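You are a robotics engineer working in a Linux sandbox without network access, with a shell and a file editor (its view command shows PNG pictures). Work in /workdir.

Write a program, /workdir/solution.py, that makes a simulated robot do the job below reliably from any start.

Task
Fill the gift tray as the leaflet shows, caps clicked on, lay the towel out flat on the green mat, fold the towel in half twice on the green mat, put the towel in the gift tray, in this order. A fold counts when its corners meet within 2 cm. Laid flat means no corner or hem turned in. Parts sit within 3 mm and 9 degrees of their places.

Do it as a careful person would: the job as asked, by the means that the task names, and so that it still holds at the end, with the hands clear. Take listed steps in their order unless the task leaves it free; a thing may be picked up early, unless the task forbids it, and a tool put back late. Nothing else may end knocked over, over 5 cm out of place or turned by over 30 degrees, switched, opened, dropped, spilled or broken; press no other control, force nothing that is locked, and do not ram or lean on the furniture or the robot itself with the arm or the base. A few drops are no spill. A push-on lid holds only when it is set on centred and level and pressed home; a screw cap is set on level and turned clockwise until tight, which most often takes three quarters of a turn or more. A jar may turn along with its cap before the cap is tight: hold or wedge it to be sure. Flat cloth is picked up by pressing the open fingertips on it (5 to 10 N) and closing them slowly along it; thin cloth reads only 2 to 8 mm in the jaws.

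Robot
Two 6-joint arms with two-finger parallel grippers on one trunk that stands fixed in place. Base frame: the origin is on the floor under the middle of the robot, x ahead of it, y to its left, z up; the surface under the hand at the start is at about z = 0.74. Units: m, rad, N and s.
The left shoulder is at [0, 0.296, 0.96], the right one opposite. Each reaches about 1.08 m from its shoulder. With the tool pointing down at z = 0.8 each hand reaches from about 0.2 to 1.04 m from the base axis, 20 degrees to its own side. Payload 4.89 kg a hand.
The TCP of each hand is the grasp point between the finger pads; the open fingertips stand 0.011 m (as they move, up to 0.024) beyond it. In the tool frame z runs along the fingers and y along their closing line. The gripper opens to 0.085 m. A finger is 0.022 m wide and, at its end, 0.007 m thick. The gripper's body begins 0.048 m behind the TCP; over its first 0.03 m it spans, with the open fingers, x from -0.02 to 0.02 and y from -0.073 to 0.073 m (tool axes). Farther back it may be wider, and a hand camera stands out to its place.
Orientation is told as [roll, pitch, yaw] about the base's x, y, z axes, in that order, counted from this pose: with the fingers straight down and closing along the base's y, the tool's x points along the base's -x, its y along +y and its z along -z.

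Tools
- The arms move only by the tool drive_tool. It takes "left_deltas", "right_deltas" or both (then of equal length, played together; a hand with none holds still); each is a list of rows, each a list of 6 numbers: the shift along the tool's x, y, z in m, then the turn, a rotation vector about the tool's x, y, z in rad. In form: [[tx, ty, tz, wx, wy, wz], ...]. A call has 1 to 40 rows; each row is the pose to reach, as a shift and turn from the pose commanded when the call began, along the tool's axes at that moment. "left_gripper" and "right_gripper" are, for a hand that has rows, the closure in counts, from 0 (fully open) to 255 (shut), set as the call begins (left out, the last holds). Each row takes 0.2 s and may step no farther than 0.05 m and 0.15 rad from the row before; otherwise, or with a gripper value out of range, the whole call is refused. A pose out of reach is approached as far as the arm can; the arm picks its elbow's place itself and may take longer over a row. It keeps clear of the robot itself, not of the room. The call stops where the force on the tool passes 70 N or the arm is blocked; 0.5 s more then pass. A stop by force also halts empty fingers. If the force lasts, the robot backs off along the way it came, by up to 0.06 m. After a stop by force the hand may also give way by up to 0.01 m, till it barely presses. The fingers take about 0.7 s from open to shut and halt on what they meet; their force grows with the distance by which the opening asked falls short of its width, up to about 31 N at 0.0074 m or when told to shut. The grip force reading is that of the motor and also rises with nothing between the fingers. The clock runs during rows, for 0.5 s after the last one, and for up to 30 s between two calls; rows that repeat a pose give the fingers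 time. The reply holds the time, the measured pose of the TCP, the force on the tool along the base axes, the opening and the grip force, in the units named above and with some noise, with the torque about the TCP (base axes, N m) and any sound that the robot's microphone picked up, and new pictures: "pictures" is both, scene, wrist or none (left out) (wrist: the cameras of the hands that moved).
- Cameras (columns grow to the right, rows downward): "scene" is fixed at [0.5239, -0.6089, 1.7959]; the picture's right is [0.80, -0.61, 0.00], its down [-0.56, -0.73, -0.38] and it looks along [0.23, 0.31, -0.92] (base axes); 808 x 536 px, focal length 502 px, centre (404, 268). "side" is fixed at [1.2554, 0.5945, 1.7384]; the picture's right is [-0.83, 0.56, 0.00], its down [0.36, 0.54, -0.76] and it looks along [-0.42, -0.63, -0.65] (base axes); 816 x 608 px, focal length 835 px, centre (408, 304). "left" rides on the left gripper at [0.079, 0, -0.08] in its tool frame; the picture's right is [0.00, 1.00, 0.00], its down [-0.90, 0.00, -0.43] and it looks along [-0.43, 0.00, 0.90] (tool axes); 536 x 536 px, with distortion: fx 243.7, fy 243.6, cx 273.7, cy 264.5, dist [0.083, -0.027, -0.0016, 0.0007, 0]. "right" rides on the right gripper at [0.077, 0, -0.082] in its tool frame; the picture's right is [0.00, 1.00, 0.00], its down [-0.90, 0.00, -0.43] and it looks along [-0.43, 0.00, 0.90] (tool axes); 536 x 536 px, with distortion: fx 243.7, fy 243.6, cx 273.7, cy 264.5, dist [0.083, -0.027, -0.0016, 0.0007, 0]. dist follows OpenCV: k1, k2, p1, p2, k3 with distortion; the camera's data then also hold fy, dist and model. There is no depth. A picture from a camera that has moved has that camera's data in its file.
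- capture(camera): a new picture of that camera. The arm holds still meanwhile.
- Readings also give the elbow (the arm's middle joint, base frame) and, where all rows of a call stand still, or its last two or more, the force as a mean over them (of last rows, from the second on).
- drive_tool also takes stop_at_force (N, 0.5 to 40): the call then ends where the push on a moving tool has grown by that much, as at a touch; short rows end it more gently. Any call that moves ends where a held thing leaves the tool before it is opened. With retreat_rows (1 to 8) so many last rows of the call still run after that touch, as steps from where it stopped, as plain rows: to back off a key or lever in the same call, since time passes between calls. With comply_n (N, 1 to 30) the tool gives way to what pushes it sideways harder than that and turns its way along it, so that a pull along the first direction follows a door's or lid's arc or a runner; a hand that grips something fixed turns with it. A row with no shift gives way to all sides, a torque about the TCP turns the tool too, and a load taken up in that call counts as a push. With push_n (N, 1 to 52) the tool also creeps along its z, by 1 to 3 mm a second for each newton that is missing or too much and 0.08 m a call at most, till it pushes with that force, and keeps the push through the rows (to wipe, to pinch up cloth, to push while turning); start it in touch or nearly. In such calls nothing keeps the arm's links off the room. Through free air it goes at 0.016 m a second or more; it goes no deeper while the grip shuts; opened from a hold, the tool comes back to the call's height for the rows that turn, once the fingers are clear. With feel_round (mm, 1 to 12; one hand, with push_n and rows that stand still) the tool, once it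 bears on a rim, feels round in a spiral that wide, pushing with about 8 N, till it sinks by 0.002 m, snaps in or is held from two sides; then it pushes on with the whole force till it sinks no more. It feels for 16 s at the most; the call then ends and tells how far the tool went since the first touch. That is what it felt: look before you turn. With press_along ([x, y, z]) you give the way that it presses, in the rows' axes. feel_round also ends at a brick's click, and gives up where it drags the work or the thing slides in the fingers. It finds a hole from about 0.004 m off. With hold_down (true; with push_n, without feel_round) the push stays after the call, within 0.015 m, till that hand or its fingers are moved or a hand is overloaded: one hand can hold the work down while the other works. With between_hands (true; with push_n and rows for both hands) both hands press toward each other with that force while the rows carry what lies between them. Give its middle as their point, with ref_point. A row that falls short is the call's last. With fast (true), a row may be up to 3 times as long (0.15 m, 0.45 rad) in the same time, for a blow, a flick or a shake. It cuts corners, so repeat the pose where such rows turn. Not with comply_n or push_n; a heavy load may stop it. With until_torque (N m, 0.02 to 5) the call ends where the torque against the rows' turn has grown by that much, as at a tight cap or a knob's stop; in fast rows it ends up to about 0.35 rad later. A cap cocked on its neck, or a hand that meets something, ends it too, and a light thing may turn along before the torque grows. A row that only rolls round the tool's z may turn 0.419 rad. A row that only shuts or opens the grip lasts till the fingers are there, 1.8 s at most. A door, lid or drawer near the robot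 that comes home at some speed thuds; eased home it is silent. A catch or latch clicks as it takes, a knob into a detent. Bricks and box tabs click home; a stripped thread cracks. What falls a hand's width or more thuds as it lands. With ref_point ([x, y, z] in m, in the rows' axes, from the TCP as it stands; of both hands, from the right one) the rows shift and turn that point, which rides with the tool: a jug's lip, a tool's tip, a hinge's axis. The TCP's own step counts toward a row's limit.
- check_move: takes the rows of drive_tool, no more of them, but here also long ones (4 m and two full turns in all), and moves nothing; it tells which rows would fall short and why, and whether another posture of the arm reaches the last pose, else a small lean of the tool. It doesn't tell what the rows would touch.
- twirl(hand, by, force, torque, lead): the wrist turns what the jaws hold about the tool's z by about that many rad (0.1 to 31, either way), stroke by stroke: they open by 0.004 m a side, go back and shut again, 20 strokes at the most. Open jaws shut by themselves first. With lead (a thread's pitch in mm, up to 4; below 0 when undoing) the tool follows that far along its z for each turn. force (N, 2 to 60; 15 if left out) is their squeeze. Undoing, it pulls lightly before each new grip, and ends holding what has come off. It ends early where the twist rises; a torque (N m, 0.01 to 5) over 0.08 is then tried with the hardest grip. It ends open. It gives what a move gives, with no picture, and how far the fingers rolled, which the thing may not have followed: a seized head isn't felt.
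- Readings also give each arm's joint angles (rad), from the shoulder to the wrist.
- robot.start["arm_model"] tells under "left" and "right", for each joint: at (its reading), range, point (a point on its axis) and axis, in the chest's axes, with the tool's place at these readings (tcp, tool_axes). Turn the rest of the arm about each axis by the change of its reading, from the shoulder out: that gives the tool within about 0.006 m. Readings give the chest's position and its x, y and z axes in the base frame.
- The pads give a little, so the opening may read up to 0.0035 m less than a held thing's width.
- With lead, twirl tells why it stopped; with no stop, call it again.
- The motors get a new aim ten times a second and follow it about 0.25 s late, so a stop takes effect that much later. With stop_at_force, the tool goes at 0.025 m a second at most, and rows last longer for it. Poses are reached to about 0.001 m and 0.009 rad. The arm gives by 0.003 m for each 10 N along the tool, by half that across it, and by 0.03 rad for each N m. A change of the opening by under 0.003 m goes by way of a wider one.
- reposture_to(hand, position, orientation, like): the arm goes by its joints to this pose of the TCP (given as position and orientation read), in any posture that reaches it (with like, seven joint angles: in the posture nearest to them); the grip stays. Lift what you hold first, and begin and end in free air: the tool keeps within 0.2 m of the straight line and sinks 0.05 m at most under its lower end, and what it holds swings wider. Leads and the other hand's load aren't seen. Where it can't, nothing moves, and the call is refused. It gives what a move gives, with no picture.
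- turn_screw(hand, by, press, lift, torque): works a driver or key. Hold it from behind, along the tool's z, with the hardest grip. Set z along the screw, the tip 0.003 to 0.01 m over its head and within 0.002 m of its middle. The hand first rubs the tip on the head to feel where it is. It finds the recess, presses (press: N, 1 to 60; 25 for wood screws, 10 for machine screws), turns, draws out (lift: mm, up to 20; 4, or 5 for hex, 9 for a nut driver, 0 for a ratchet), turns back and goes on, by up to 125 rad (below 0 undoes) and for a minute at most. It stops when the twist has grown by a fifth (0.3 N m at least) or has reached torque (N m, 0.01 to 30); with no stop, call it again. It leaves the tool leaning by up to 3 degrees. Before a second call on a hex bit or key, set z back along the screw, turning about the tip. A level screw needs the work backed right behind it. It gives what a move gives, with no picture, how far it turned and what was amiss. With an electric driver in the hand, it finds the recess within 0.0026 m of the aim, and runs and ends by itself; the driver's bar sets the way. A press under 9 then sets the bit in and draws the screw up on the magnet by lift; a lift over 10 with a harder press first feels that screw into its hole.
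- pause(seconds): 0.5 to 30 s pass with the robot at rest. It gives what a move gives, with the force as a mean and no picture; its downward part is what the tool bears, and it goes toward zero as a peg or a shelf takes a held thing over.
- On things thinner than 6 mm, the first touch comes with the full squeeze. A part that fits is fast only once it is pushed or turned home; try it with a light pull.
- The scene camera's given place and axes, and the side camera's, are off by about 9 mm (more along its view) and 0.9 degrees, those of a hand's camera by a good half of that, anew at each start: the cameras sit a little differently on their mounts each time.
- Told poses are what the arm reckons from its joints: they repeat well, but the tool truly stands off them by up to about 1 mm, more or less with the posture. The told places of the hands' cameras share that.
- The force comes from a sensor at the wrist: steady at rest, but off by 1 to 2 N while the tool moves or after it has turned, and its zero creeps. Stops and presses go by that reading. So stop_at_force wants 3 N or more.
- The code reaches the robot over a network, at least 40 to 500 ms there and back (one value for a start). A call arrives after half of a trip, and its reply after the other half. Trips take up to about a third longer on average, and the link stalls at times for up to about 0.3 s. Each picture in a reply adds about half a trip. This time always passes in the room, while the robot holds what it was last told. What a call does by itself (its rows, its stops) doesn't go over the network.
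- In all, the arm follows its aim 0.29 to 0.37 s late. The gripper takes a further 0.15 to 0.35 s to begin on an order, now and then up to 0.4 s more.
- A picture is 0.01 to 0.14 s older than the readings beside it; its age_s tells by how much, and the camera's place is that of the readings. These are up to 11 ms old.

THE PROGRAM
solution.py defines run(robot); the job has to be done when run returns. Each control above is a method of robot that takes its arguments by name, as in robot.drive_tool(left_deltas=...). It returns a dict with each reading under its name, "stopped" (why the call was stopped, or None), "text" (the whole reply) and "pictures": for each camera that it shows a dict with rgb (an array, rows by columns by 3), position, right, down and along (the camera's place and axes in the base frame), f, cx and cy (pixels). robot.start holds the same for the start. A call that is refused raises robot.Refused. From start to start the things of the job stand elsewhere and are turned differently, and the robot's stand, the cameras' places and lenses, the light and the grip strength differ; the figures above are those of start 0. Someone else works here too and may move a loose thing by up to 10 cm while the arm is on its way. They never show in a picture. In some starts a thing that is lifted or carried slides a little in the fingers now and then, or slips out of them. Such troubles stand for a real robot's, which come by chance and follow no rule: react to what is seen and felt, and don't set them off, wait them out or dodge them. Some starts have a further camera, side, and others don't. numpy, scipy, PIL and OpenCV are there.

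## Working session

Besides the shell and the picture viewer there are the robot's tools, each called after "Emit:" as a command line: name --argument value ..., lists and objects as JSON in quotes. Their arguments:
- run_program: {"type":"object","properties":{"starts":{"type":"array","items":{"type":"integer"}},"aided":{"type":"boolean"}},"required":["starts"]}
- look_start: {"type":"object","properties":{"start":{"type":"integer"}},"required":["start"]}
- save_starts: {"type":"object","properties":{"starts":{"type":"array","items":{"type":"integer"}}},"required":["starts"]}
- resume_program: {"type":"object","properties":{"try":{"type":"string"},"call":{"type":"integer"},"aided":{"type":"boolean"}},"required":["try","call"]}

Start 0 reads:
time: 0.0
left_position: [0.5598, 0.0282, 1.0318]
left_orientation: [0.0, 0.0, 0.0]
left_wrist_force: [0.0, 0.0, 0.0]
left_torque: [0.0, 0.0, 0.0]
left_opening: 0.0851
left_gripper_force: 0.1
left_joint angles: [0.452, 0.333, 0.0, 1.464, 1.796, 1.571, 0.452]
left_elbow: [0.182, 0.353, 1.3619]
right_position: [0.5762, -0.4958, 1.0667]
right_orientation: [0.0, 0.0, 0.0]
right_wrist_force: [0.0, 0.0, 0.0]
right_torque: [0.0, 0.0, 0.0]
right_opening: 0.0851
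right_gripper_force: 0.1
right_joint angles: [-0.407, 0.047, 0.0, 1.719, 1.765, 1.571, -0.407]
right_elbow: [0.081, -0.4211, 1.3849]
chest position: [-0.0001, 0.0001, 0.9599]
chest axes: [[1.0, 0.0004, 0.0], [-0.0004, 1.0, 0.0], [0.0, 0.0, 1.0]]
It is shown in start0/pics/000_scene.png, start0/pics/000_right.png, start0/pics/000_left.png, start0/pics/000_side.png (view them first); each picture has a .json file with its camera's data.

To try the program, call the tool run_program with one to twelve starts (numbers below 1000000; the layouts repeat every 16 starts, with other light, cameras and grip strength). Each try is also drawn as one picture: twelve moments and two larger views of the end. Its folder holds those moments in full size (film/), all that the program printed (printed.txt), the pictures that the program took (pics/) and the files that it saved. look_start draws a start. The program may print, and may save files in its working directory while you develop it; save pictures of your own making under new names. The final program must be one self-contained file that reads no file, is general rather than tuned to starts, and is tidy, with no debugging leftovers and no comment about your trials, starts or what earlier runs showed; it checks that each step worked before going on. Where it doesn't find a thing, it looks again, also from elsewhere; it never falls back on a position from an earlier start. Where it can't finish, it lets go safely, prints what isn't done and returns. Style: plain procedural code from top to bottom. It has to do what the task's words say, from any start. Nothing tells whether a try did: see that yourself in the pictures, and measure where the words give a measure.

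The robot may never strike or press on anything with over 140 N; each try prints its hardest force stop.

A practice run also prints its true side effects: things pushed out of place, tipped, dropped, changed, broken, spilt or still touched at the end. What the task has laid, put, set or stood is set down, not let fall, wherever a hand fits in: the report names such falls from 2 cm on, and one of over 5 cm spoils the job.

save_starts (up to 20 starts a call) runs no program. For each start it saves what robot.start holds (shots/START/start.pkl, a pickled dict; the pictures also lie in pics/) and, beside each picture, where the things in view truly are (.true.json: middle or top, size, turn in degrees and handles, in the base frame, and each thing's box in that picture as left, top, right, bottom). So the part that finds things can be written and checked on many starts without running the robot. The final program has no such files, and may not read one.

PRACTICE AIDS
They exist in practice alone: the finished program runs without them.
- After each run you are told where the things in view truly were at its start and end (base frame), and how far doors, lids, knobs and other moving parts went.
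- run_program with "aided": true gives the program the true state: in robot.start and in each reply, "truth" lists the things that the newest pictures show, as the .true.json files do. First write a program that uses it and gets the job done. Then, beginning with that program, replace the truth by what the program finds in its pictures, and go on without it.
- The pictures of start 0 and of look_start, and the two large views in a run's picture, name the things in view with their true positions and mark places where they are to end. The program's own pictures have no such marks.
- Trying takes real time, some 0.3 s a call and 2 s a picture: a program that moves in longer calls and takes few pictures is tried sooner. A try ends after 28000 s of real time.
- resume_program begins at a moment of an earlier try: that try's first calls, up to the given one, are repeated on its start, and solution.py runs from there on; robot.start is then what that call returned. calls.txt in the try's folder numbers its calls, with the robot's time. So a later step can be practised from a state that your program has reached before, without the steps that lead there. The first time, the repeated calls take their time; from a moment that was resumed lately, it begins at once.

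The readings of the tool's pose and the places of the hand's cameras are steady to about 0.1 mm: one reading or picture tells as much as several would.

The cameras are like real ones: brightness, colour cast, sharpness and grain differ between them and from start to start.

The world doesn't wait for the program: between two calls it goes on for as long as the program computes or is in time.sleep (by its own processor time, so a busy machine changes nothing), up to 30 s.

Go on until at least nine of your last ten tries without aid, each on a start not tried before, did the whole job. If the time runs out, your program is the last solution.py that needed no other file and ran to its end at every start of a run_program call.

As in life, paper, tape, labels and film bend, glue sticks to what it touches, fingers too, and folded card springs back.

```bash
cd /workdir; ls -laR . | head -100; nproc; free -g; python3 -c "import numpy, scipy, cv2, PIL; print(numpy.__version__, scipy.__version__, cv2.__version__, PIL.__version__)"; python3 --version; pip list 2>/dev/null
```

```text
.:
total 16
drwxr-xr-x  4 agent agent 4096 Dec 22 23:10 .
drwxr-xr-x 22 root  root  4096 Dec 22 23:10 ..
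drwxr-xr-x  2 agent agent 4096 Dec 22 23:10 pics
drwxr-xr-x  3 agent agent 4096 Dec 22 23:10 start0

./pics:
total 8
drwxr-xr-x 2 agent agent 4096 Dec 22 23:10 .
drwxr-xr-x 4 agent agent 4096 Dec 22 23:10 ..

./start0:
total 12
drwxr-xr-x 3 agent agent 4096 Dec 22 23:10 .
drwxr-xr-x 4 agent agent 4096 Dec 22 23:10 ..
drwxr-xr-x 2 agent agent 4096 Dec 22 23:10 pics

./start0/pics:
total 1900
drwxr-xr-x 2 agent agent   4096 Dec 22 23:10 .
drwxr-xr-x 3 agent agent   4096 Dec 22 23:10 ..
-rw-r--r-- 1 agent agent    272 Jan  1  1970 000_left.json
-rw-r--r-- 1 agent agent 341421 Jan  1  1970 000_left.png
-rw-r--r-- 1 agent agent    273 Jan  1  1970 000_right.json
-rw-r--r-- 1 agent agent 418527 Jan  1  1970 000_right.png
-rw-r--r-- 1 agent agent    198 Jan  1  1970 000_scene.json
-rw-r--r-- 1 agent agent 538478 Jan  1  1970 000_scene.png
-rw-r--r-- 1 agent agent    198 Jan  1  1970 000_side.json
-rw-r--r-- 1 agent agent 614200 Jan  1  1970 000_side.png
2
               total        used        free      shared  buff/cache   available
Mem:               3           0           3           0           0           3
Swap:              0           0           0
2.3.5 1.16.1 4.12.0 12.3.0
Python 3.13.15
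```

View /workdir/start0/pics/000_scene.png

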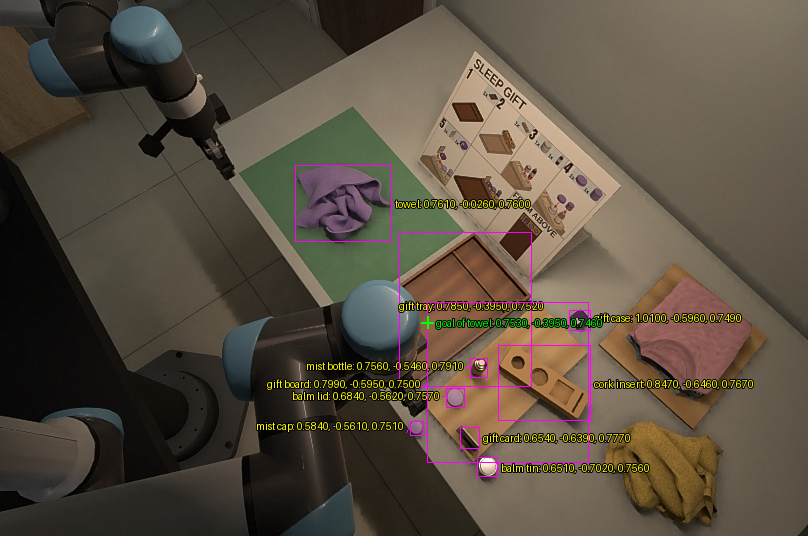

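View /workdir/start0/pics/000_side.png

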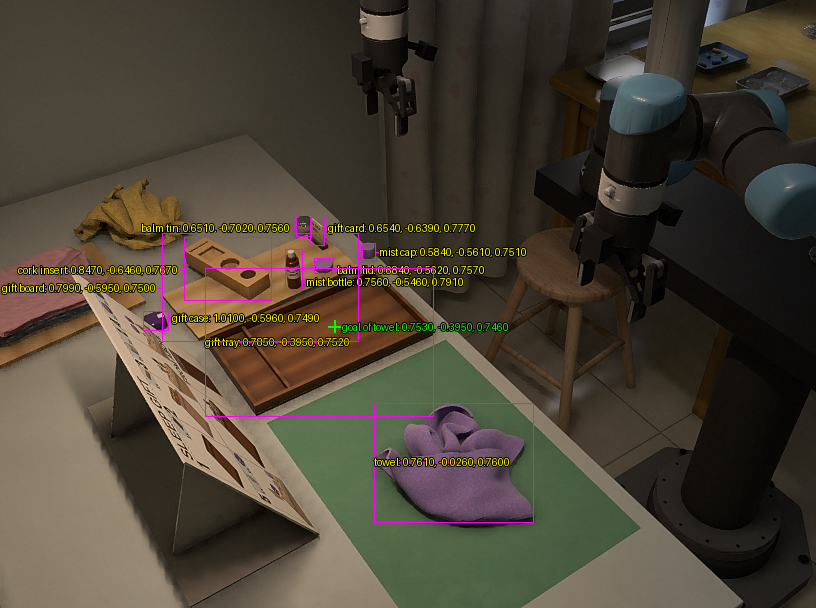

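View /workdir/start0/pics/000_left.png

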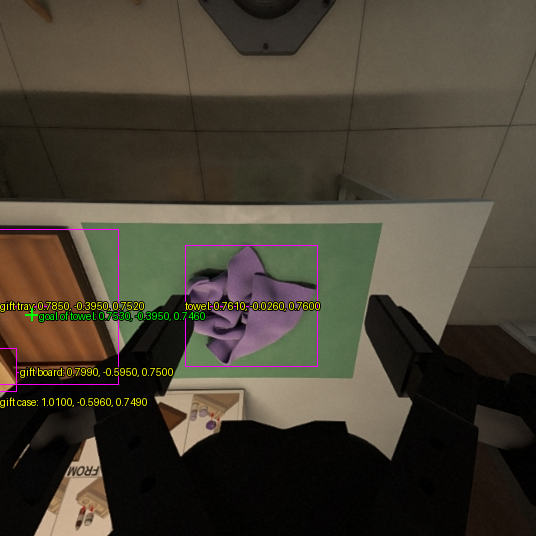

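View /workdir/start0/pics/000_right.png

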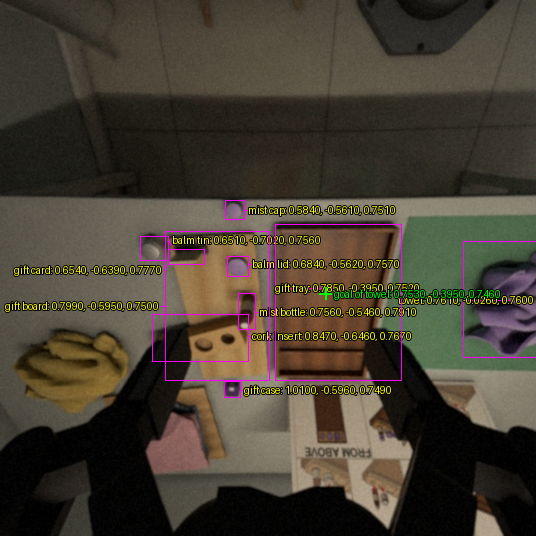

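Emit:
save_starts --starts '[0,1,2,3,4,5,6,7,8,9,10,11,12,13,14,15]'

```text
shots/0: start.pkl, pics/000_scene.true.json, pics/000_right.true.json, pics/000_left.true.json, pics/000_side.true.json
shots/1: start.pkl, pics/000_scene.true.json, pics/000_right.true.json, pics/000_left.true.json, pics/000_side.true.json
shots/2: start.pkl, pics/000_scene.true.json, pics/000_right.true.json, pics/000_left.true.json, pics/000_side.true.json
shots/3: start.pkl, pics/000_scene.true.json, pics/000_right.true.json, pics/000_left.true.json, pics/000_side.true.json
shots/4: start.pkl, pics/000_scene.true.json, pics/000_right.true.json, pics/000_left.true.json, pics/000_side.true.json
shots/5: start.pkl, pics/000_scene.true.json, pics/000_right.true.json, pics/000_left.true.json, pics/000_side.true.json
shots/6: start.pkl, pics/000_scene.true.json, pics/000_right.true.json, pics/000_left.true.json, pics/000_side.true.json
shots/7: start.pkl, pics/000_scene.true.json, pics/000_right.true.json, pics/000_left.true.json, pics/000_side.true.json
shots/8: start.pkl, pics/000_scene.true.json, pics/000_right.true.json, pics/000_left.true.json, pics/000_side.true.json
shots/9: start.pkl, pics/000_scene.true.json, pics/000_right.true.json, pics/000_left.true.json, pics/000_side.true.json
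shots/10: start.pkl, pics/000_scene.true.json, pics/000_right.true.json, pics/000_left.true.json, pics/000_side.true.json
shots/11: start.pkl, pics/000_scene.true.json, pics/000_right.true.json, pics/000_left.true.json, pics/000_side.true.json
shots/12: start.pkl, pics/000_scene.true.json, pics/000_right.true.json, pics/000_left.true.json, pics/000_side.true.json
shots/13: start.pkl, pics/000_scene.true.json, pics/000_right.true.json, pics/000_left.true.json, pics/000_side.true.json
shots/14: start.pkl, pics/000_scene.true.json, pics/000_right.true.json, pics/000_left.true.json, pics/000_side.true.json
shots/15: start.pkl, pics/000_scene.true.json, pics/000_right.true.json, pics/000_left.true.json, pics/000_side.true.json
```

```bash
cd /workdir; cat start0/pics/*.json; ls -R shots | head -50
```

```text
{"position": [0.4802, 0.0277, 1.1126], "right": [-0.0027, 1.0, -0.0013], "down": [0.9029, 0.003, 0.4297], "along": [0.4297, 0.0001, -0.9029], "f": 243.7, "cx": 273.7, "cy": 264.5, "fy": 243.6, "dist": [0.083, -0.027, -0.0016, 0.0007, 0], "model": "radial", "age_s": 0.048}{"position": [0.4999, -0.4964, 1.1472], "right": [-0.0028, 1.0, -0.001], "down": [0.9029, 0.0029, 0.4298], "along": [0.4298, 0.0002, -0.9029], "f": 243.7, "cx": 273.7, "cy": 264.5, "fy": 243.6, "dist": [0.083, -0.027, -0.0016, 0.0007, 0], "model": "radial", "age_s": 0.022}{"position": [0.5239, -0.6089, 1.7959], "right": [0.796, -0.6052, 0.0], "down": [-0.5587, -0.7348, -0.3846], "along": [0.2328, 0.3062, -0.9231], "f": 501.9, "cx": 404.0, "cy": 268.0, "age_s": 0.036}{"position": [1.2554, 0.5945, 1.7384], "right": [-0.8317, 0.5553, 0.0], "down": [0.3608, 0.5404, -0.7601], "along": [-0.4221, -0.6322, -0.6498], "f": 835.2, "cx": 408.0, "cy": 304.0, "age_s": 0.038}shots:
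0
1
10
11
12
13
14
15
2
3
4
5
6
7
8
9

shots/0:
pics
start.pkl

shots/0/pics:
000_left.json
000_left.png
000_left.true.json
000_right.json
000_right.png
000_right.true.json
000_scene.json
000_scene.png
000_scene.true.json
000_side.json
000_side.png
000_side.true.json

shots/1:
pics
start.pkl

shots/1/pics:
000_left.json
000_left.png
000_left.true.json
000_right.json
000_right.png
000_right.true.json
000_scene.json
000_scene.png
000_scene.true.json
```

```bash
cd /workdir; cat shots/0/pics/000_scene.true.json; echo; python3 -c "
import pickle
d=pickle.load(open('shots/0/start.pkl','rb'))
for k,v in d.items():
    if k=='pictures':
        for c,p in v.items(): print(c,{a:(b.shape if a=='rgb' else b) for a,b in p.items()})
    else: print(k,v)
"
```

```text
{"time_s": 0.0, "things": [{"name": "cork insert", "centre": [0.847, -0.646, 0.767], "size": [0.181, 0.055, 0.032], "yaw": 107.0, "tilt": 0, "foot_top_z": [0.751, 0.783], "box": [498, 345, 590, 420]}, {"name": "mist bottle", "centre": [0.756, -0.546, 0.791], "size": [0.026, 0.026, 0.08], "yaw": 159.0, "tilt": 0, "foot_top_z": [0.751, 0.831], "box": [470, 358, 487, 377]}, {"name": "balm tin", "centre": [0.651, -0.702, 0.756], "size": [0.034, 0.034, 0.032], "yaw": 46.0, "tilt": 0, "foot_top_z": [0.74, 0.772], "box": [477, 457, 497, 476]}, {"name": "gift case", "centre": [1.01, -0.596, 0.749], "size": [0.035, 0.035, 0.018], "yaw": -92.0, "tilt": 0, "foot_top_z": [0.74, 0.758], "box": [569, 310, 590, 330]}, {"name": "gift card", "centre": [0.654, -0.639, 0.777], "size": [0.003, 0.044, 0.052], "yaw": -176.0, "tilt": 0, "foot_top_z": [0.751, 0.803], "box": [460, 427, 479, 448]}, {"name": "mist cap", "centre": [0.584, -0.561, 0.751], "size": [0.026, 0.026, 0.023], "yaw": -78.0, "tilt": 0, "foot_top_z": [0.74, 0.763], "box":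 [410, 421, 423, 435]}, {"name": "balm lid", "centre": [0.684, -0.562, 0.757], "size": [0.036, 0.036, 0.012], "yaw": 59.0, "tilt": 0, "foot_top_z": [0.751, 0.763], "box": [446, 388, 464, 407]}, {"name": "towel", "centre": [0.761, -0.026, 0.76], "corners": [[0.635, -0.018, 0.743], [0.85, -0.112, 0.75], [0.851, -0.043, 0.768], [0.717, 0.098, 0.748]], "top_z": 0.799, "own_corners": [[0.688, -0.082, 0.77], [0.635, -0.018, 0.743], [0.684, -0.01, 0.757], [0.85, -0.112, 0.75]], "lies_open": 0.28, "box": [295, 165, 391, 241]}, {"name": "green mat", "top": [0.775, -0.04, 0.74], "size": [0.47, 0.35], "yaw": 90.0}, {"name": "gift tray", "top": [0.753, -0.395, 0.746], "size": [0.184, 0.266], "yaw": -90.0}, {"name": "gift tray", "centre": [0.785, -0.395, 0.752], "size": [0.198, 0.345, 0.024], "yaw": -90.0, "tilt": 0, "foot_top_z": [0.74, 0.764], "box": [399, 232, 531, 386]}, {"name": "gift board", "centre": [0.799, -0.595, 0.75], "size": [0.34, 0.15, 0.02], "yaw": -176.0, "tilt": 0, "foot_top_z": [0.74, 0.76], "box": [427, 302, 588, 462]}]}
stopped None
text time: 0.0
left_position: [0.5598, 0.0282, 1.0318]
left_orientation: [0.0, 0.0, 0.0]
left_wrist_force: [0.0, 0.0, 0.0]
left_torque: [0.0, 0.0, 0.0]
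left_opening: 0.0851
left_gripper_force: 0.1
left_joint angles: [0.452, 0.333, 0.0, 1.464, 1.796, 1.571, 0.452]
left_elbow: [0.182, 0.353, 1.3619]
right_position: [0.5762, -0.4958, 1.0667]
right_orientation: [0.0, 0.0, 0.0]
right_wrist_force: [0.0, 0.0, 0.0]
right_torque: [0.0, 0.0, 0.0]
right_opening: 0.0851
right_gripper_force: 0.1
right_joint angles: [-0.407, 0.047, 0.0, 1.719, 1.765, 1.571, -0.407]
right_elbow: [0.081, -0.4211, 1.3849]
chest position: [-0.0001, 0.0001, 0.9599]
chest axes: [[1.0, 0.0004, 0.0], [-0.0004, 1.0, 0.0], [0.0, 0.0, 1.0]]
time 0.0
left_position [0.5598, 0.0282, 1.0318]
left_orientation [0.0, 0.0, 0.0]
left_wrist_force [0.0, 0.0, 0.0]
left_torque [0.0, 0.0, 0.0]
left_opening 0.0851
left_gripper_force 0.1
left_joint angles [0.452, 0.333, 0.0, 1.464, 1.796, 1.571, 0.452]
left_elbow [0.182, 0.353, 1.3619]
right_position [0.5762, -0.4958, 1.0667]
right_orientation [0.0, 0.0, 0.0]
right_wrist_force [0.0, 0.0, 0.0]
right_torque [0.0, 0.0, 0.0]
right_opening 0.0851
right_gripper_force 0.1
right_joint angles [-0.407, 0.047, 0.0, 1.719, 1.765, 1.571, -0.407]
right_elbow [0.081, -0.4211, 1.3849]
chest position [-0.0001, 0.0001, 0.9599]
chest axes [[1.0, 0.0004, 0.0], [-0.0004, 1.0, 0.0], [0.0, 0.0, 1.0]]
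scene {'position': array([ 0.5239, -0.6089,  1.7959]), 'right': array([ 0.796 , -0.6052,  0.    ]), 'down': array([-0.5587, -0.7348, -0.3846]), 'along': array([ 0.2328,  0.3062, -0.9231]), 'f': 501.9, 'cx': 404.0, 'cy': 268.0, 'age_s': 0.036, 'rgb': (536, 808, 3)}
right {'position': array([ 0.4999, -0.4964,  1.1472]), 'right': array([-0.0028,  1.    , -0.001 ]), 'down': array([0.9029, 0.0029, 0.4298]), 'along': array([ 4.298e-01,  2.000e-04, -9.029e-01]), 'f': 243.7, 'cx': 273.7, 'cy': 264.5, 'fy': 243.6, 'dist': array([ 0.083 , -0.027 , -0.0016,  0.0007,  0.    ]), 'model': 'radial', 'age_s': 0.022, 'rgb': (536, 536, 3)}
left {'position': array([0.4802, 0.0277, 1.1126]), 'right': array([-0.0027,  1.    , -0.0013]), 'down': array([0.9029, 0.003 , 0.4297]), 'along': array([ 4.297e-01,  1.000e-04, -9.029e-01]), 'f': 243.7, 'cx': 273.7, 'cy': 264.5, 'fy': 243.6, 'dist': array([ 0.083 , -0.027 , -0.0016,  0.0007,  0.    ]), 'model': 'radial', 'age_s': 0.048, 'rgb': (536, 536, 3)}
side {'position': array([1.2554, 0.5945, 1.7384]), 'right': array([-0.8317,  0.5553,  0.    ]), 'down': array([ 0.3608,  0.5404, -0.7601]), 'along': array([-0.4221, -0.6322, -0.6498]), 'f': 835.2, 'cx': 408.0, 'cy': 304.0, 'age_s': 0.038, 'rgb': (608, 816, 3)}
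arm_model {'left': {'at': [0.45256, 0.33301, 0.0, 1.46381, 1.79647, 1.57062, 0.45291], 'range': [[-2.96706, 2.96706], [-1.65806, 1.95477], [0.0, 0.0], [0.03491, 2.86234], [-1.15192, 4.76475], [-2.96706, 2.96706], [-3.05433, 3.05433]], 'point': [[0.06, 0.42, 0.0], [-0.0003, 0.2959, 0.0], [-0.0003, 0.2959, 0.0], [0.1819, 0.353, 0.4016], [0.5255, 0.1859, 0.3138], [0.47, 0.0717, 0.3138], [0.5599, 0.028, 0.2138]], 'axis': [[0.0, 0.0, -1.0], [0.4372, 0.8994, 0.0], [0.0, 0.0, 0.0], [0.4372, 0.8994, 0.0], [-0.4372, -0.8994, 0.0], [0.8994, -0.4372, -0.0003], [0.0004, 0.0001, 1.0]], 'slides': [False, False, False, False, False, False, False], 'tcp': [0.5598, 0.028, 0.0717], 'tool_axes': [[-1.0, -0.0004, 0.0004], [-0.0004, 1.0, -0.0001], [-0.0004, -0.0001, -1.0]]}, 'right': {'at': [-0.40596, 0.04643, 0.0, 1.71863, 1.76488, 1.5708, -0.40649], 'range': [[-2.96706, 2.96706], [-1.65806, 1.95477], [0.0, 0.0], [0.03491, 2.86234], [-1.15192, 4.76475], [-2.96706, 2.96706], [-3.05433, 3.05433]], 'point': [[0.06, -0.42, 0.0], [0.1145, -0.2932, 0.0], [0.1145, -0.2932, 0.0], [0.0809, -0.4214, 0.4245], [0.4342, -0.5732, 0.3489], [0.4844, -0.4566, 0.3489], [0.5763, -0.496, 0.2488]], 'axis': [[0.0, 0.0, 1.0], [0.3949, 0.9187, 0.0], [0.0, 0.0, 0.0], [0.3949, 0.9187, 0.0], [-0.3949, -0.9187, 0.0], [-0.9187, 0.3949, 0.0002], [-0.0002, 0.0001, -1.0]], 'slides': [False, False, False, False, False, False, False], 'tcp': [0.5762, -0.496, 0.1068], 'tool_axes': [[-1.0, -0.0005, 0.0002], [-0.0005, 1.0, 0.0001], [-0.0002, 0.0001, -1.0]]}}
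```

View /workdir/shots/0/pics/000_scene.png

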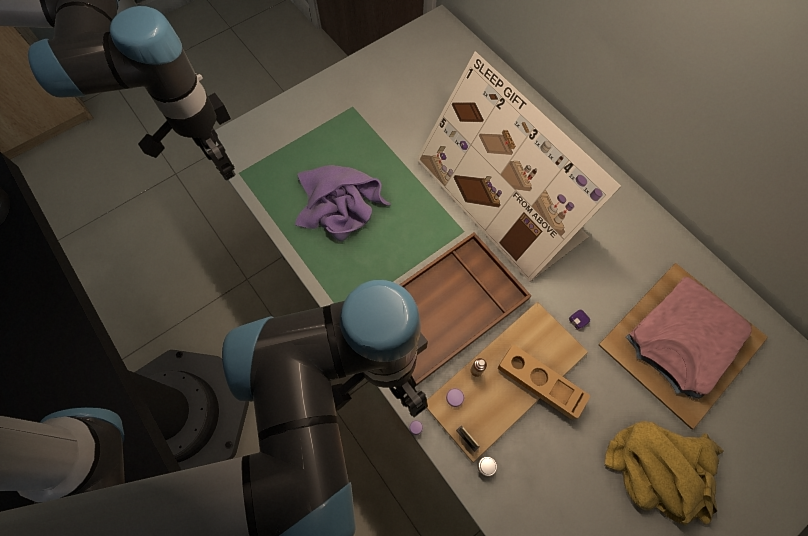

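```bash
cd /workdir; mkdir -p v; cat > mont.py <<'E'
import sys, cv2, numpy as np
def mont(files, out, cols=2, scale=1.0, labels=None):
    ims=[cv2.imread(f) if isinstance(f,str) else f for f in files]
    ims=[cv2.resize(i,None,fx=scale,fy=scale,interpolation=cv2.INTER_AREA if scale<1 else cv2.INTER_CUBIC) for i in ims]
    h=max(i.shape[0] for i in ims); w=max(i.shape[1] for i in ims)
    rows=(len(ims)+cols-1)//cols
    M=np.zeros((rows*h,cols*w,3),np.uint8)
    for k,i in enumerate(ims):
        r,c=divmod(k,cols); M[r*h:r*h+i.shape[0],c*w:c*w+i.shape[1]]=i
        if labels: cv2.putText(M,str(labels[k]),(c*w+4,r*h+18),0,0.6,(0,255,255),2)
    cv2.imwrite(out,M)
if __name__=='__main__':
    mont(sys.argv[4:],sys.argv[1],int(sys.argv[2]),float(sys.argv[3]))
E
python3 -c "
from mont import *
for a in range(4): mont([f'shots/{i}/pics/000_scene.png' for i in range(a*4,a*4+4)],f'v/sc{a}.png',2,1.0,list(range(a*4,a*4+4)))
"
python3 - <<'E'
import json,pickle
for i in range(16):
    T={}
    for c in ['scene','left','right','side']:
        try:
            for t in json.load(open(f'/workdir/shots/{i}/pics/000_{c}.true.json'))['things']:
                T[t['name']+('_top' if 'top' in t else '')]=t
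        except FileNotFoundError: pass
    d=pickle.load(open(f'/workdir/shots/{i}/start.pkl','rb'))
    print('---',i,d['left_position'],d['right_position'],d['chest position'],list(d['pictures']))
    for k,t in T.items():
        print('  ',k,t.get('centre',t.get('top')),t.get('size'),t.get('yaw'),t.get('tilt') or '',t.get('lies_open',''))
E
```

```text
--- 0 [0.5598, 0.0282, 1.0318] [0.5762, -0.4958, 1.0667] [-0.0001, 0.0001, 0.9599] ['scene', 'right', 'left', 'side']
   cork insert [0.847, -0.646, 0.767] [0.181, 0.055, 0.032] 107.0  
   mist bottle [0.756, -0.546, 0.791] [0.026, 0.026, 0.08] 159.0  
   balm tin [0.651, -0.702, 0.756] [0.034, 0.034, 0.032] 46.0  
   gift case [1.01, -0.596, 0.749] [0.035, 0.035, 0.018] -92.0  
   gift card [0.654, -0.639, 0.777] [0.003, 0.044, 0.052] -176.0  
   mist cap [0.584, -0.561, 0.751] [0.026, 0.026, 0.023] -78.0  
   balm lid [0.684, -0.562, 0.757] [0.036, 0.036, 0.012] 59.0  
   towel [0.761, -0.026, 0.76] None None  0.28
   green mat_top [0.775, -0.04, 0.74] [0.47, 0.35] 90.0  
   gift tray_top [0.753, -0.395, 0.746] [0.184, 0.266] -90.0  
   gift tray [0.785, -0.395, 0.752] [0.198, 0.345, 0.024] -90.0  
   gift board [0.799, -0.595, 0.75] [0.34, 0.15, 0.02] -176.0  
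--- 1 [0.5556, -0.0671, 1.0853] [0.2999, -0.743, 0.9857] [0.0, -0.0, 0.96] ['scene', 'right', 'left', 'side']
   cork insert [0.854, -0.766, 0.764] [0.181, 0.055, 0.032] 122.0 5 
   mist bottle [0.686, -0.744, 0.78] [0.026, 0.026, 0.08] -60.0  
   balm tin [0.899, -0.581, 0.767] [0.034, 0.034, 0.032] 97.0  
   gift case [0.995, -0.568, 0.749] [0.035, 0.035, 0.018] -15.0  
   gift card [0.637, -0.685, 0.777] [0.003, 0.044, 0.052] -180.0  
   mist cap [0.591, -0.591, 0.751] [0.026, 0.026, 0.023] -101.0  
   balm lid [0.83, -0.616, 0.757] [0.036, 0.036, 0.012] -142.0  
   towel [0.741, -0.078, 0.76] None None  0.28
   green mat_top [0.775, -0.09, 0.74] [0.47, 0.35] 90.0  
   gift tray_top [0.753, -0.445, 0.746] [0.184, 0.266] -90.0  
--- 2 [0.471, -0.0537, 0.9895] [0.4594, -0.5699, 1.0408] [-0.0, -0.0, 0.9599] ['scene', 'right', 'left', 'side']
   cork insert [0.85, -0.686, 0.767] [0.181, 0.055, 0.032] -180.0  
   mist bottle [0.678, -0.644, 0.791] [0.026, 0.026, 0.08] -76.0  
   balm tin [0.79, -0.623, 0.767] [0.034, 0.034, 0.032] 26.0  
   gift case [0.97, -0.621, 0.755] [0.035, 0.035, 0.018] 176.0 22 
   gift card [0.637, -0.685, 0.777] [0.003, 0.044, 0.052] -180.0  
   mist cap [0.613, -0.74, 0.751] [0.026, 0.026, 0.023] 151.0  
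   balm lid [0.728, -0.783, 0.746] [0.036, 0.036, 0.012] 163.0  
   towel [0.742, -0.054, 0.761] None None  0.26
   green mat_top [0.775, -0.09, 0.74] [0.47, 0.35] 90.0  
   gift tray_top [0.753, -0.445, 0.746] [0.184, 0.266] -90.0  
   gift board [0.785, -0.65, 0.75] [0.34, 0.15, 0.02] -180.0  
--- 3 [0.5606, 0.0041, 1.0455] [0.2996, -0.7537, 0.983] [-0.0001, 0.0001, 0.96] ['scene', 'right', 'left', 'side']
   cork insert [0.807, -0.712, 0.767] [0.181, 0.055, 0.032] -178.0  
   mist bottle [0.599, -0.689, 0.78] [0.026, 0.026, 0.08] -178.0  
   balm tin [0.794, -0.605, 0.767] [0.034, 0.034, 0.032] -1.0  
   gift case [0.953, -0.647, 0.76] [0.035, 0.035, 0.018] 152.0  
   gift card [0.637, -0.685, 0.777] [0.003, 0.044, 0.052] -180.0  
   mist cap [0.631, -0.764, 0.751] [0.026, 0.026, 0.023] 67.0  
   balm lid [0.771, -0.827, 0.746] [0.036, 0.036, 0.012] -163.0  
   towel [0.765, -0.078, 0.76] None None  0.28
   gift tray_top [0.753, -0.445, 0.746] [0.184, 0.266] -90.0  
--- 4 [0.5581, 0.0522, 1.0603] [0.4534, -0.4932, 0.9847] [0.0, -0.0, 0.9598] ['scene', 'right', 'left', 'side']
   cork insert [0.773, -0.73, 0.756] [0.181, 0.055, 0.032] -167.0  
   mist bottle [1.022, -0.528, 0.78] [0.026, 0.026, 0.08] 139.0  
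   balm tin [1.025, -0.635, 0.756] [0.034, 0.034, 0.032] 166.0  
   gift case [0.95, -0.643, 0.76] [0.035, 0.035, 0.018] 103.0  
   gift card [0.687, -0.635, 0.777] [0.003, 0.044, 0.052] -180.0  
   mist cap [0.633, -0.587, 0.753] [0.026, 0.026, 0.023] -98.0 89 
   balm lid [0.82, -0.616, 0.757] [0.036, 0.036, 0.012] 121.0  
   towel [0.832, 0.036, 0.761] None None  0.29
   green mat_top [0.825, -0.04, 0.74] [0.47, 0.35] 90.0  
   gift tray_top [0.803, -0.395, 0.746] [0.184, 0.266] -90.0  
--- 5 [0.4729, -0.0397, 0.992] [0.3863, -0.878, 1.0421] [0.0003, 0.0001, 0.9601] ['scene', 'right', 'left', 'side']
   cork insert [0.9, -0.686, 0.767] [0.181, 0.055, 0.032] -180.0  
   mist bottle [0.725, -0.69, 0.791] [0.026, 0.026, 0.08] -33.0  
   balm tin [0.855, -0.754, 0.756] [0.034, 0.034, 0.032] 28.0  
   gift case [1.038, -0.652, 0.749] [0.035, 0.035, 0.018] 125.0  
   gift card [0.687, -0.685, 0.777] [0.003, 0.044, 0.052] -180.0  
   mist cap [0.772, -0.621, 0.762] [0.026, 0.026, 0.023] -159.0  
   balm lid [0.833, -0.587, 0.757] [0.036, 0.036, 0.012] 171.0  
   towel [0.845, -0.15, 0.761] None None  0.27
   green mat_top [0.825, -0.09, 0.74] [0.47, 0.35] 90.0  
   gift tray_top [0.803, -0.445, 0.746] [0.184, 0.266] -90.0  
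--- 6 [0.5552, -0.0781, 1.0425] [0.4403, -0.4884, 1.0356] [-0.0, 0.0001, 0.96] ['scene', 'right', 'left', 'side']
   cork insert [0.85, -0.686, 0.767] [0.181, 0.055, 0.032] -180.0  
   mist bottle [0.716, -0.767, 0.78] [0.026, 0.026, 0.08] -76.0  
   balm tin [0.895, -0.754, 0.756] [0.034, 0.034, 0.032] 126.0  
   gift case [0.643, -0.621, 0.76] [0.035, 0.035, 0.018] -21.0  
   gift card [0.637, -0.685, 0.777] [0.003, 0.044, 0.052] -180.0  
   mist cap [0.992, -0.598, 0.751] [0.026, 0.026, 0.023] 141.0  
   balm lid [0.686, -0.719, 0.757] [0.036, 0.036, 0.012] 84.0  
   towel [0.752, -0.051, 0.761] None None  0.27
   gift tray_top [0.753, -0.445, 0.746] [0.184, 0.266] -90.0  
--- 7 [0.5594, -0.0333, 1.0037] [0.4439, -0.5924, 1.0434] [-0.0002, -0.0001, 0.9602] ['scene', 'right', 'left', 'side']
   cork insert [0.895, -0.677, 0.767] [0.181, 0.055, 0.032] -1.0  
   mist bottle [0.594, -0.63, 0.78] [0.026, 0.026, 0.08] -131.0  
   balm tin [0.59, -0.694, 0.756] [0.034, 0.034, 0.032] -3.0  
   gift case [0.827, -0.753, 0.749] [0.035, 0.035, 0.018] -89.0  
   gift card [0.637, -0.685, 0.777] [0.003, 0.044, 0.052] -180.0  
   mist cap [0.924, -0.588, 0.762] [0.026, 0.026, 0.023] -155.0  
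   balm lid [0.754, -0.78, 0.746] [0.036, 0.036, 0.012] 58.0  
   towel [0.804, -0.105, 0.76] None None  0.27
   green mat_top [0.775, -0.09, 0.74] [0.47, 0.35] 90.0  
   gift tray_top [0.753, -0.445, 0.746] [0.184, 0.266] -90.0  
--- 8 [0.5605, 0.005, 1.0873] [0.4609, -0.6475, 1.0781] [-0.0002, -0.0, 0.9601] ['scene', 'right', 'left', 'side']
   cork insert [0.884, -0.691, 0.767] [0.181, 0.055, 0.032] 16.0  
   mist bottle [0.676, -0.675, 0.791] [0.026, 0.026, 0.08] -57.0  
   balm tin [0.75, -0.76, 0.756] [0.034, 0.034, 0.032] 64.0  
   gift case [1.002, -0.601, 0.749] [0.035, 0.035, 0.018] 20.0  
   gift card [0.637, -0.685, 0.777] [0.003, 0.044, 0.052] 180.0  
   mist cap [0.657, -0.581, 0.762] [0.026, 0.026, 0.023] 98.0  
   balm lid [0.735, -0.655, 0.757] [0.036, 0.036, 0.012] 29.0  
   towel [0.779, -0.147, 0.76] None None  0.26
   green mat_top [0.775, -0.09, 0.74] [0.47, 0.35] 90.0  
   gift tray_top [0.753, -0.445, 0.746] [0.184, 0.266] -90.0  
--- 9 [0.5595, 0.0331, 1.0359] [0.4537, -0.5845, 1.0209] [-0.0001, -0.0, 0.96] ['scene', 'right', 'left', 'side']
   cork insert [0.856, -0.736, 0.762] [0.181, 0.055, 0.032] -150.0 5 
   mist bottle [0.671, -0.598, 0.791] [0.026, 0.026, 0.08] -3.0  
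   balm tin [0.617, -0.568, 0.767] [0.034, 0.034, 0.032] 59.0  
   gift case [0.987, -0.568, 0.749] [0.035, 0.035, 0.018] 160.0  
   gift card [0.637, -0.635, 0.777] [0.003, 0.044, 0.052] -180.0  
   mist cap [0.59, -0.638, 0.753] [0.026, 0.026, 0.023] -82.0 90 
   balm lid [0.702, -0.754, 0.746] [0.036, 0.036, 0.012] 153.0  
   towel [0.815, -0.017, 0.76] None None  0.26
   green mat_top [0.775, -0.04, 0.74] [0.47, 0.35] 90.0  
   gift tray_top [0.753, -0.395, 0.746] [0.184, 0.266] -90.0  
   gift board [0.785, -0.6, 0.75] [0.34, 0.15, 0.02] -180.0  
--- 10 [0.5589, 0.039, 1.0796] [0.5218, -0.5472, 1.0913] [-0.0003, -0.0, 0.9598] ['scene', 'right', 'left', 'side']
   cork insert [1.028, -0.635, 0.764] [0.181, 0.055, 0.032] 72.0 9 
   mist bottle [0.796, -0.668, 0.791] [0.026, 0.026, 0.08] 2.0  
   balm tin [0.875, -0.735, 0.756] [0.034, 0.034, 0.032] 180.0  
   gift case [0.913, -0.553, 0.76] [0.035, 0.035, 0.018] 47.0  
   gift card [0.69, -0.642, 0.777] [0.003, 0.044, 0.052] -177.0  
   mist cap [0.727, -0.725, 0.751] [0.026, 0.026, 0.023] -121.0  
   balm lid [0.748, -0.575, 0.757] [0.036, 0.036, 0.012] -92.0  
   towel [0.851, 0.026, 0.759] None None  0.27
   green mat_top [0.825, -0.04, 0.74] [0.47, 0.35] 90.0  
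   gift tray_top [0.803, -0.395, 0.746] [0.184, 0.266] -90.0  
--- 11 [0.5584, 0.0509, 1.0786] [0.3986, -0.8729, 1.0789] [-0.0, -0.0001, 0.96] ['scene', 'right', 'left', 'side']
   cork insert [0.909, -0.732, 0.763] [0.181, 0.055, 0.032] -82.0 4 
   mist bottle [0.769, -0.582, 0.791] [0.026, 0.026, 0.08] -145.0  
   balm tin [0.812, -0.735, 0.756] [0.034, 0.034, 0.032] 88.0  
   gift case [0.916, -0.545, 0.76] [0.035, 0.035, 0.018] -49.0  
   gift card [0.712, -0.65, 0.777] [0.003, 0.044, 0.052] -175.0  
   mist cap [1.043, -0.599, 0.756] [0.026, 0.026, 0.023] -27.0 27 
   balm lid [0.7, -0.59, 0.757] [0.036, 0.036, 0.012] -97.0  
   towel [0.808, -0.038, 0.761] None None  0.29
   green mat_top [0.825, -0.04, 0.74] [0.47, 0.35] 90.0  
   gift tray_top [0.803, -0.395, 0.746] [0.184, 0.266] -90.0  
--- 12 [0.5602, -0.0113, 1.0483] [0.4753, -0.5834, 0.9835] [0.0, -0.0, 0.9597] ['scene', 'right', 'left', 'side']
   cork insert [0.897, -0.692, 0.767] [0.181, 0.055, 0.032] 168.0  
   mist bottle [0.953, -0.593, 0.791] [0.026, 0.026, 0.08] -60.0  
   balm tin [0.841, -0.773, 0.756] [0.034, 0.034, 0.032] -22.0  
   gift case [0.779, -0.779, 0.749] [0.035, 0.035, 0.018] -108.0  
   gift card [0.637, -0.685, 0.777] [0.003, 0.044, 0.052] -180.0  
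   mist cap [0.583, -0.65, 0.751] [0.026, 0.026, 0.023] 123.0  
   balm lid [0.736, -0.646, 0.757] [0.036, 0.036, 0.012] 133.0  
   towel [0.731, -0.05, 0.76] None None  0.28
   green mat_top [0.775, -0.09, 0.74] [0.47, 0.35] 90.0  
   gift tray_top [0.753, -0.445, 0.746] [0.184, 0.266] -90.0  
   gift board [0.785, -0.65, 0.75] [0.34, 0.15, 0.02] -180.0  
   gift tray [0.785, -0.445, 0.752] [0.198, 0.345, 0.024] -90.0  
--- 13 [0.5604, -0.0035, 1.038] [0.4323, -0.4703, 1.0614] [0.0, -0.0001, 0.96] ['scene', 'right', 'left', 'side']
   cork insert [0.942, -0.686, 0.767] [0.181, 0.055, 0.032] 3.0 7 
   mist bottle [0.752, -0.677, 0.791] [0.026, 0.026, 0.08] -134.0  
   balm tin [0.804, -0.752, 0.756] [0.034, 0.034, 0.032] 9.0  
   gift case [0.694, -0.602, 0.76] [0.035, 0.035, 0.018] -19.0  
   gift card [0.62, -0.683, 0.777] [0.003, 0.044, 0.052] 178.0  
   mist cap [0.648, -0.77, 0.751] [0.026, 0.026, 0.023] -24.0  
   balm lid [0.781, -0.605, 0.757] [0.036, 0.036, 0.012] 81.0  
   towel [0.787, -0.021, 0.761] None None  0.27
   green mat_top [0.775, -0.09, 0.74] [0.47, 0.35] 90.0  
   gift tray_top [0.753, -0.445, 0.746] [0.184, 0.266] -90.0  
--- 14 [0.5566, -0.0662, 1.0348] [0.5402, -0.5111, 1.0162] [0.0001, 0.0001, 0.9599] ['scene', 'right', 'left', 'side']
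   cork insert [0.824, -0.72, 0.767] [0.181, 0.055, 0.032] 36.0  
   mist bottle [0.662, -0.747, 0.78] [0.026, 0.026, 0.08] -76.0  
   balm tin [1.003, -0.718, 0.767] [0.034, 0.034, 0.032] 43.0  
   gift case [0.885, -0.604, 0.76] [0.035, 0.035, 0.018] -33.0  
   gift card [0.687, -0.685, 0.777] [0.003, 0.044, 0.052] -180.0  
   mist cap [0.749, -0.588, 0.762] [0.026, 0.026, 0.023] -127.0  
   balm lid [0.64, -0.607, 0.746] [0.036, 0.036, 0.012] -93.0  
   towel [0.786, -0.083, 0.761] None None  0.27
   green mat_top [0.825, -0.09, 0.74] [0.47, 0.35] 90.0  
   gift tray_top [0.803, -0.445, 0.746] [0.184, 0.266] -90.0  
   gift tray [0.835, -0.445, 0.752] [0.198, 0.345, 0.024] -90.0  
   gift board [0.835, -0.65, 0.75] [0.34, 0.15, 0.02] -180.0  
--- 15 [0.5567, -0.0692, 1.0384] [0.5259, -0.5693, 1.0566] [0.0001, -0.0, 0.96] ['scene', 'right', 'left', 'side']
   cork insert [0.853, -0.739, 0.766] [0.181, 0.055, 0.032] 128.0 6 
   mist bottle [0.719, -0.77, 0.78] [0.026, 0.026, 0.08] 57.0  
   balm tin [0.594, -0.75, 0.756] [0.034, 0.034, 0.032] -97.0  
   gift case [0.794, -0.595, 0.76] [0.035, 0.035, 0.018] -93.0  
   gift card [0.637, -0.685, 0.777] [0.003, 0.044, 0.052] -180.0  
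   mist cap [0.583, -0.609, 0.753] [0.026, 0.026, 0.023] 101.0 90 
   balm lid [0.732, -0.622, 0.757] [0.036, 0.036, 0.012] -115.0  
   towel [0.818, -0.09, 0.759] None None  0.28
   green mat_top [0.775, -0.09, 0.74] [0.47, 0.35] 90.0  
   gift tray_top [0.753, -0.445, 0.746] [0.184, 0.266] -90.0  
   gift board [0.785, -0.65, 0.75] [0.34, 0.15, 0.02] -180.0  
   gift tray [0.785, -0.445, 0.752] [0.198, 0.345, 0.024] -90.0  
```

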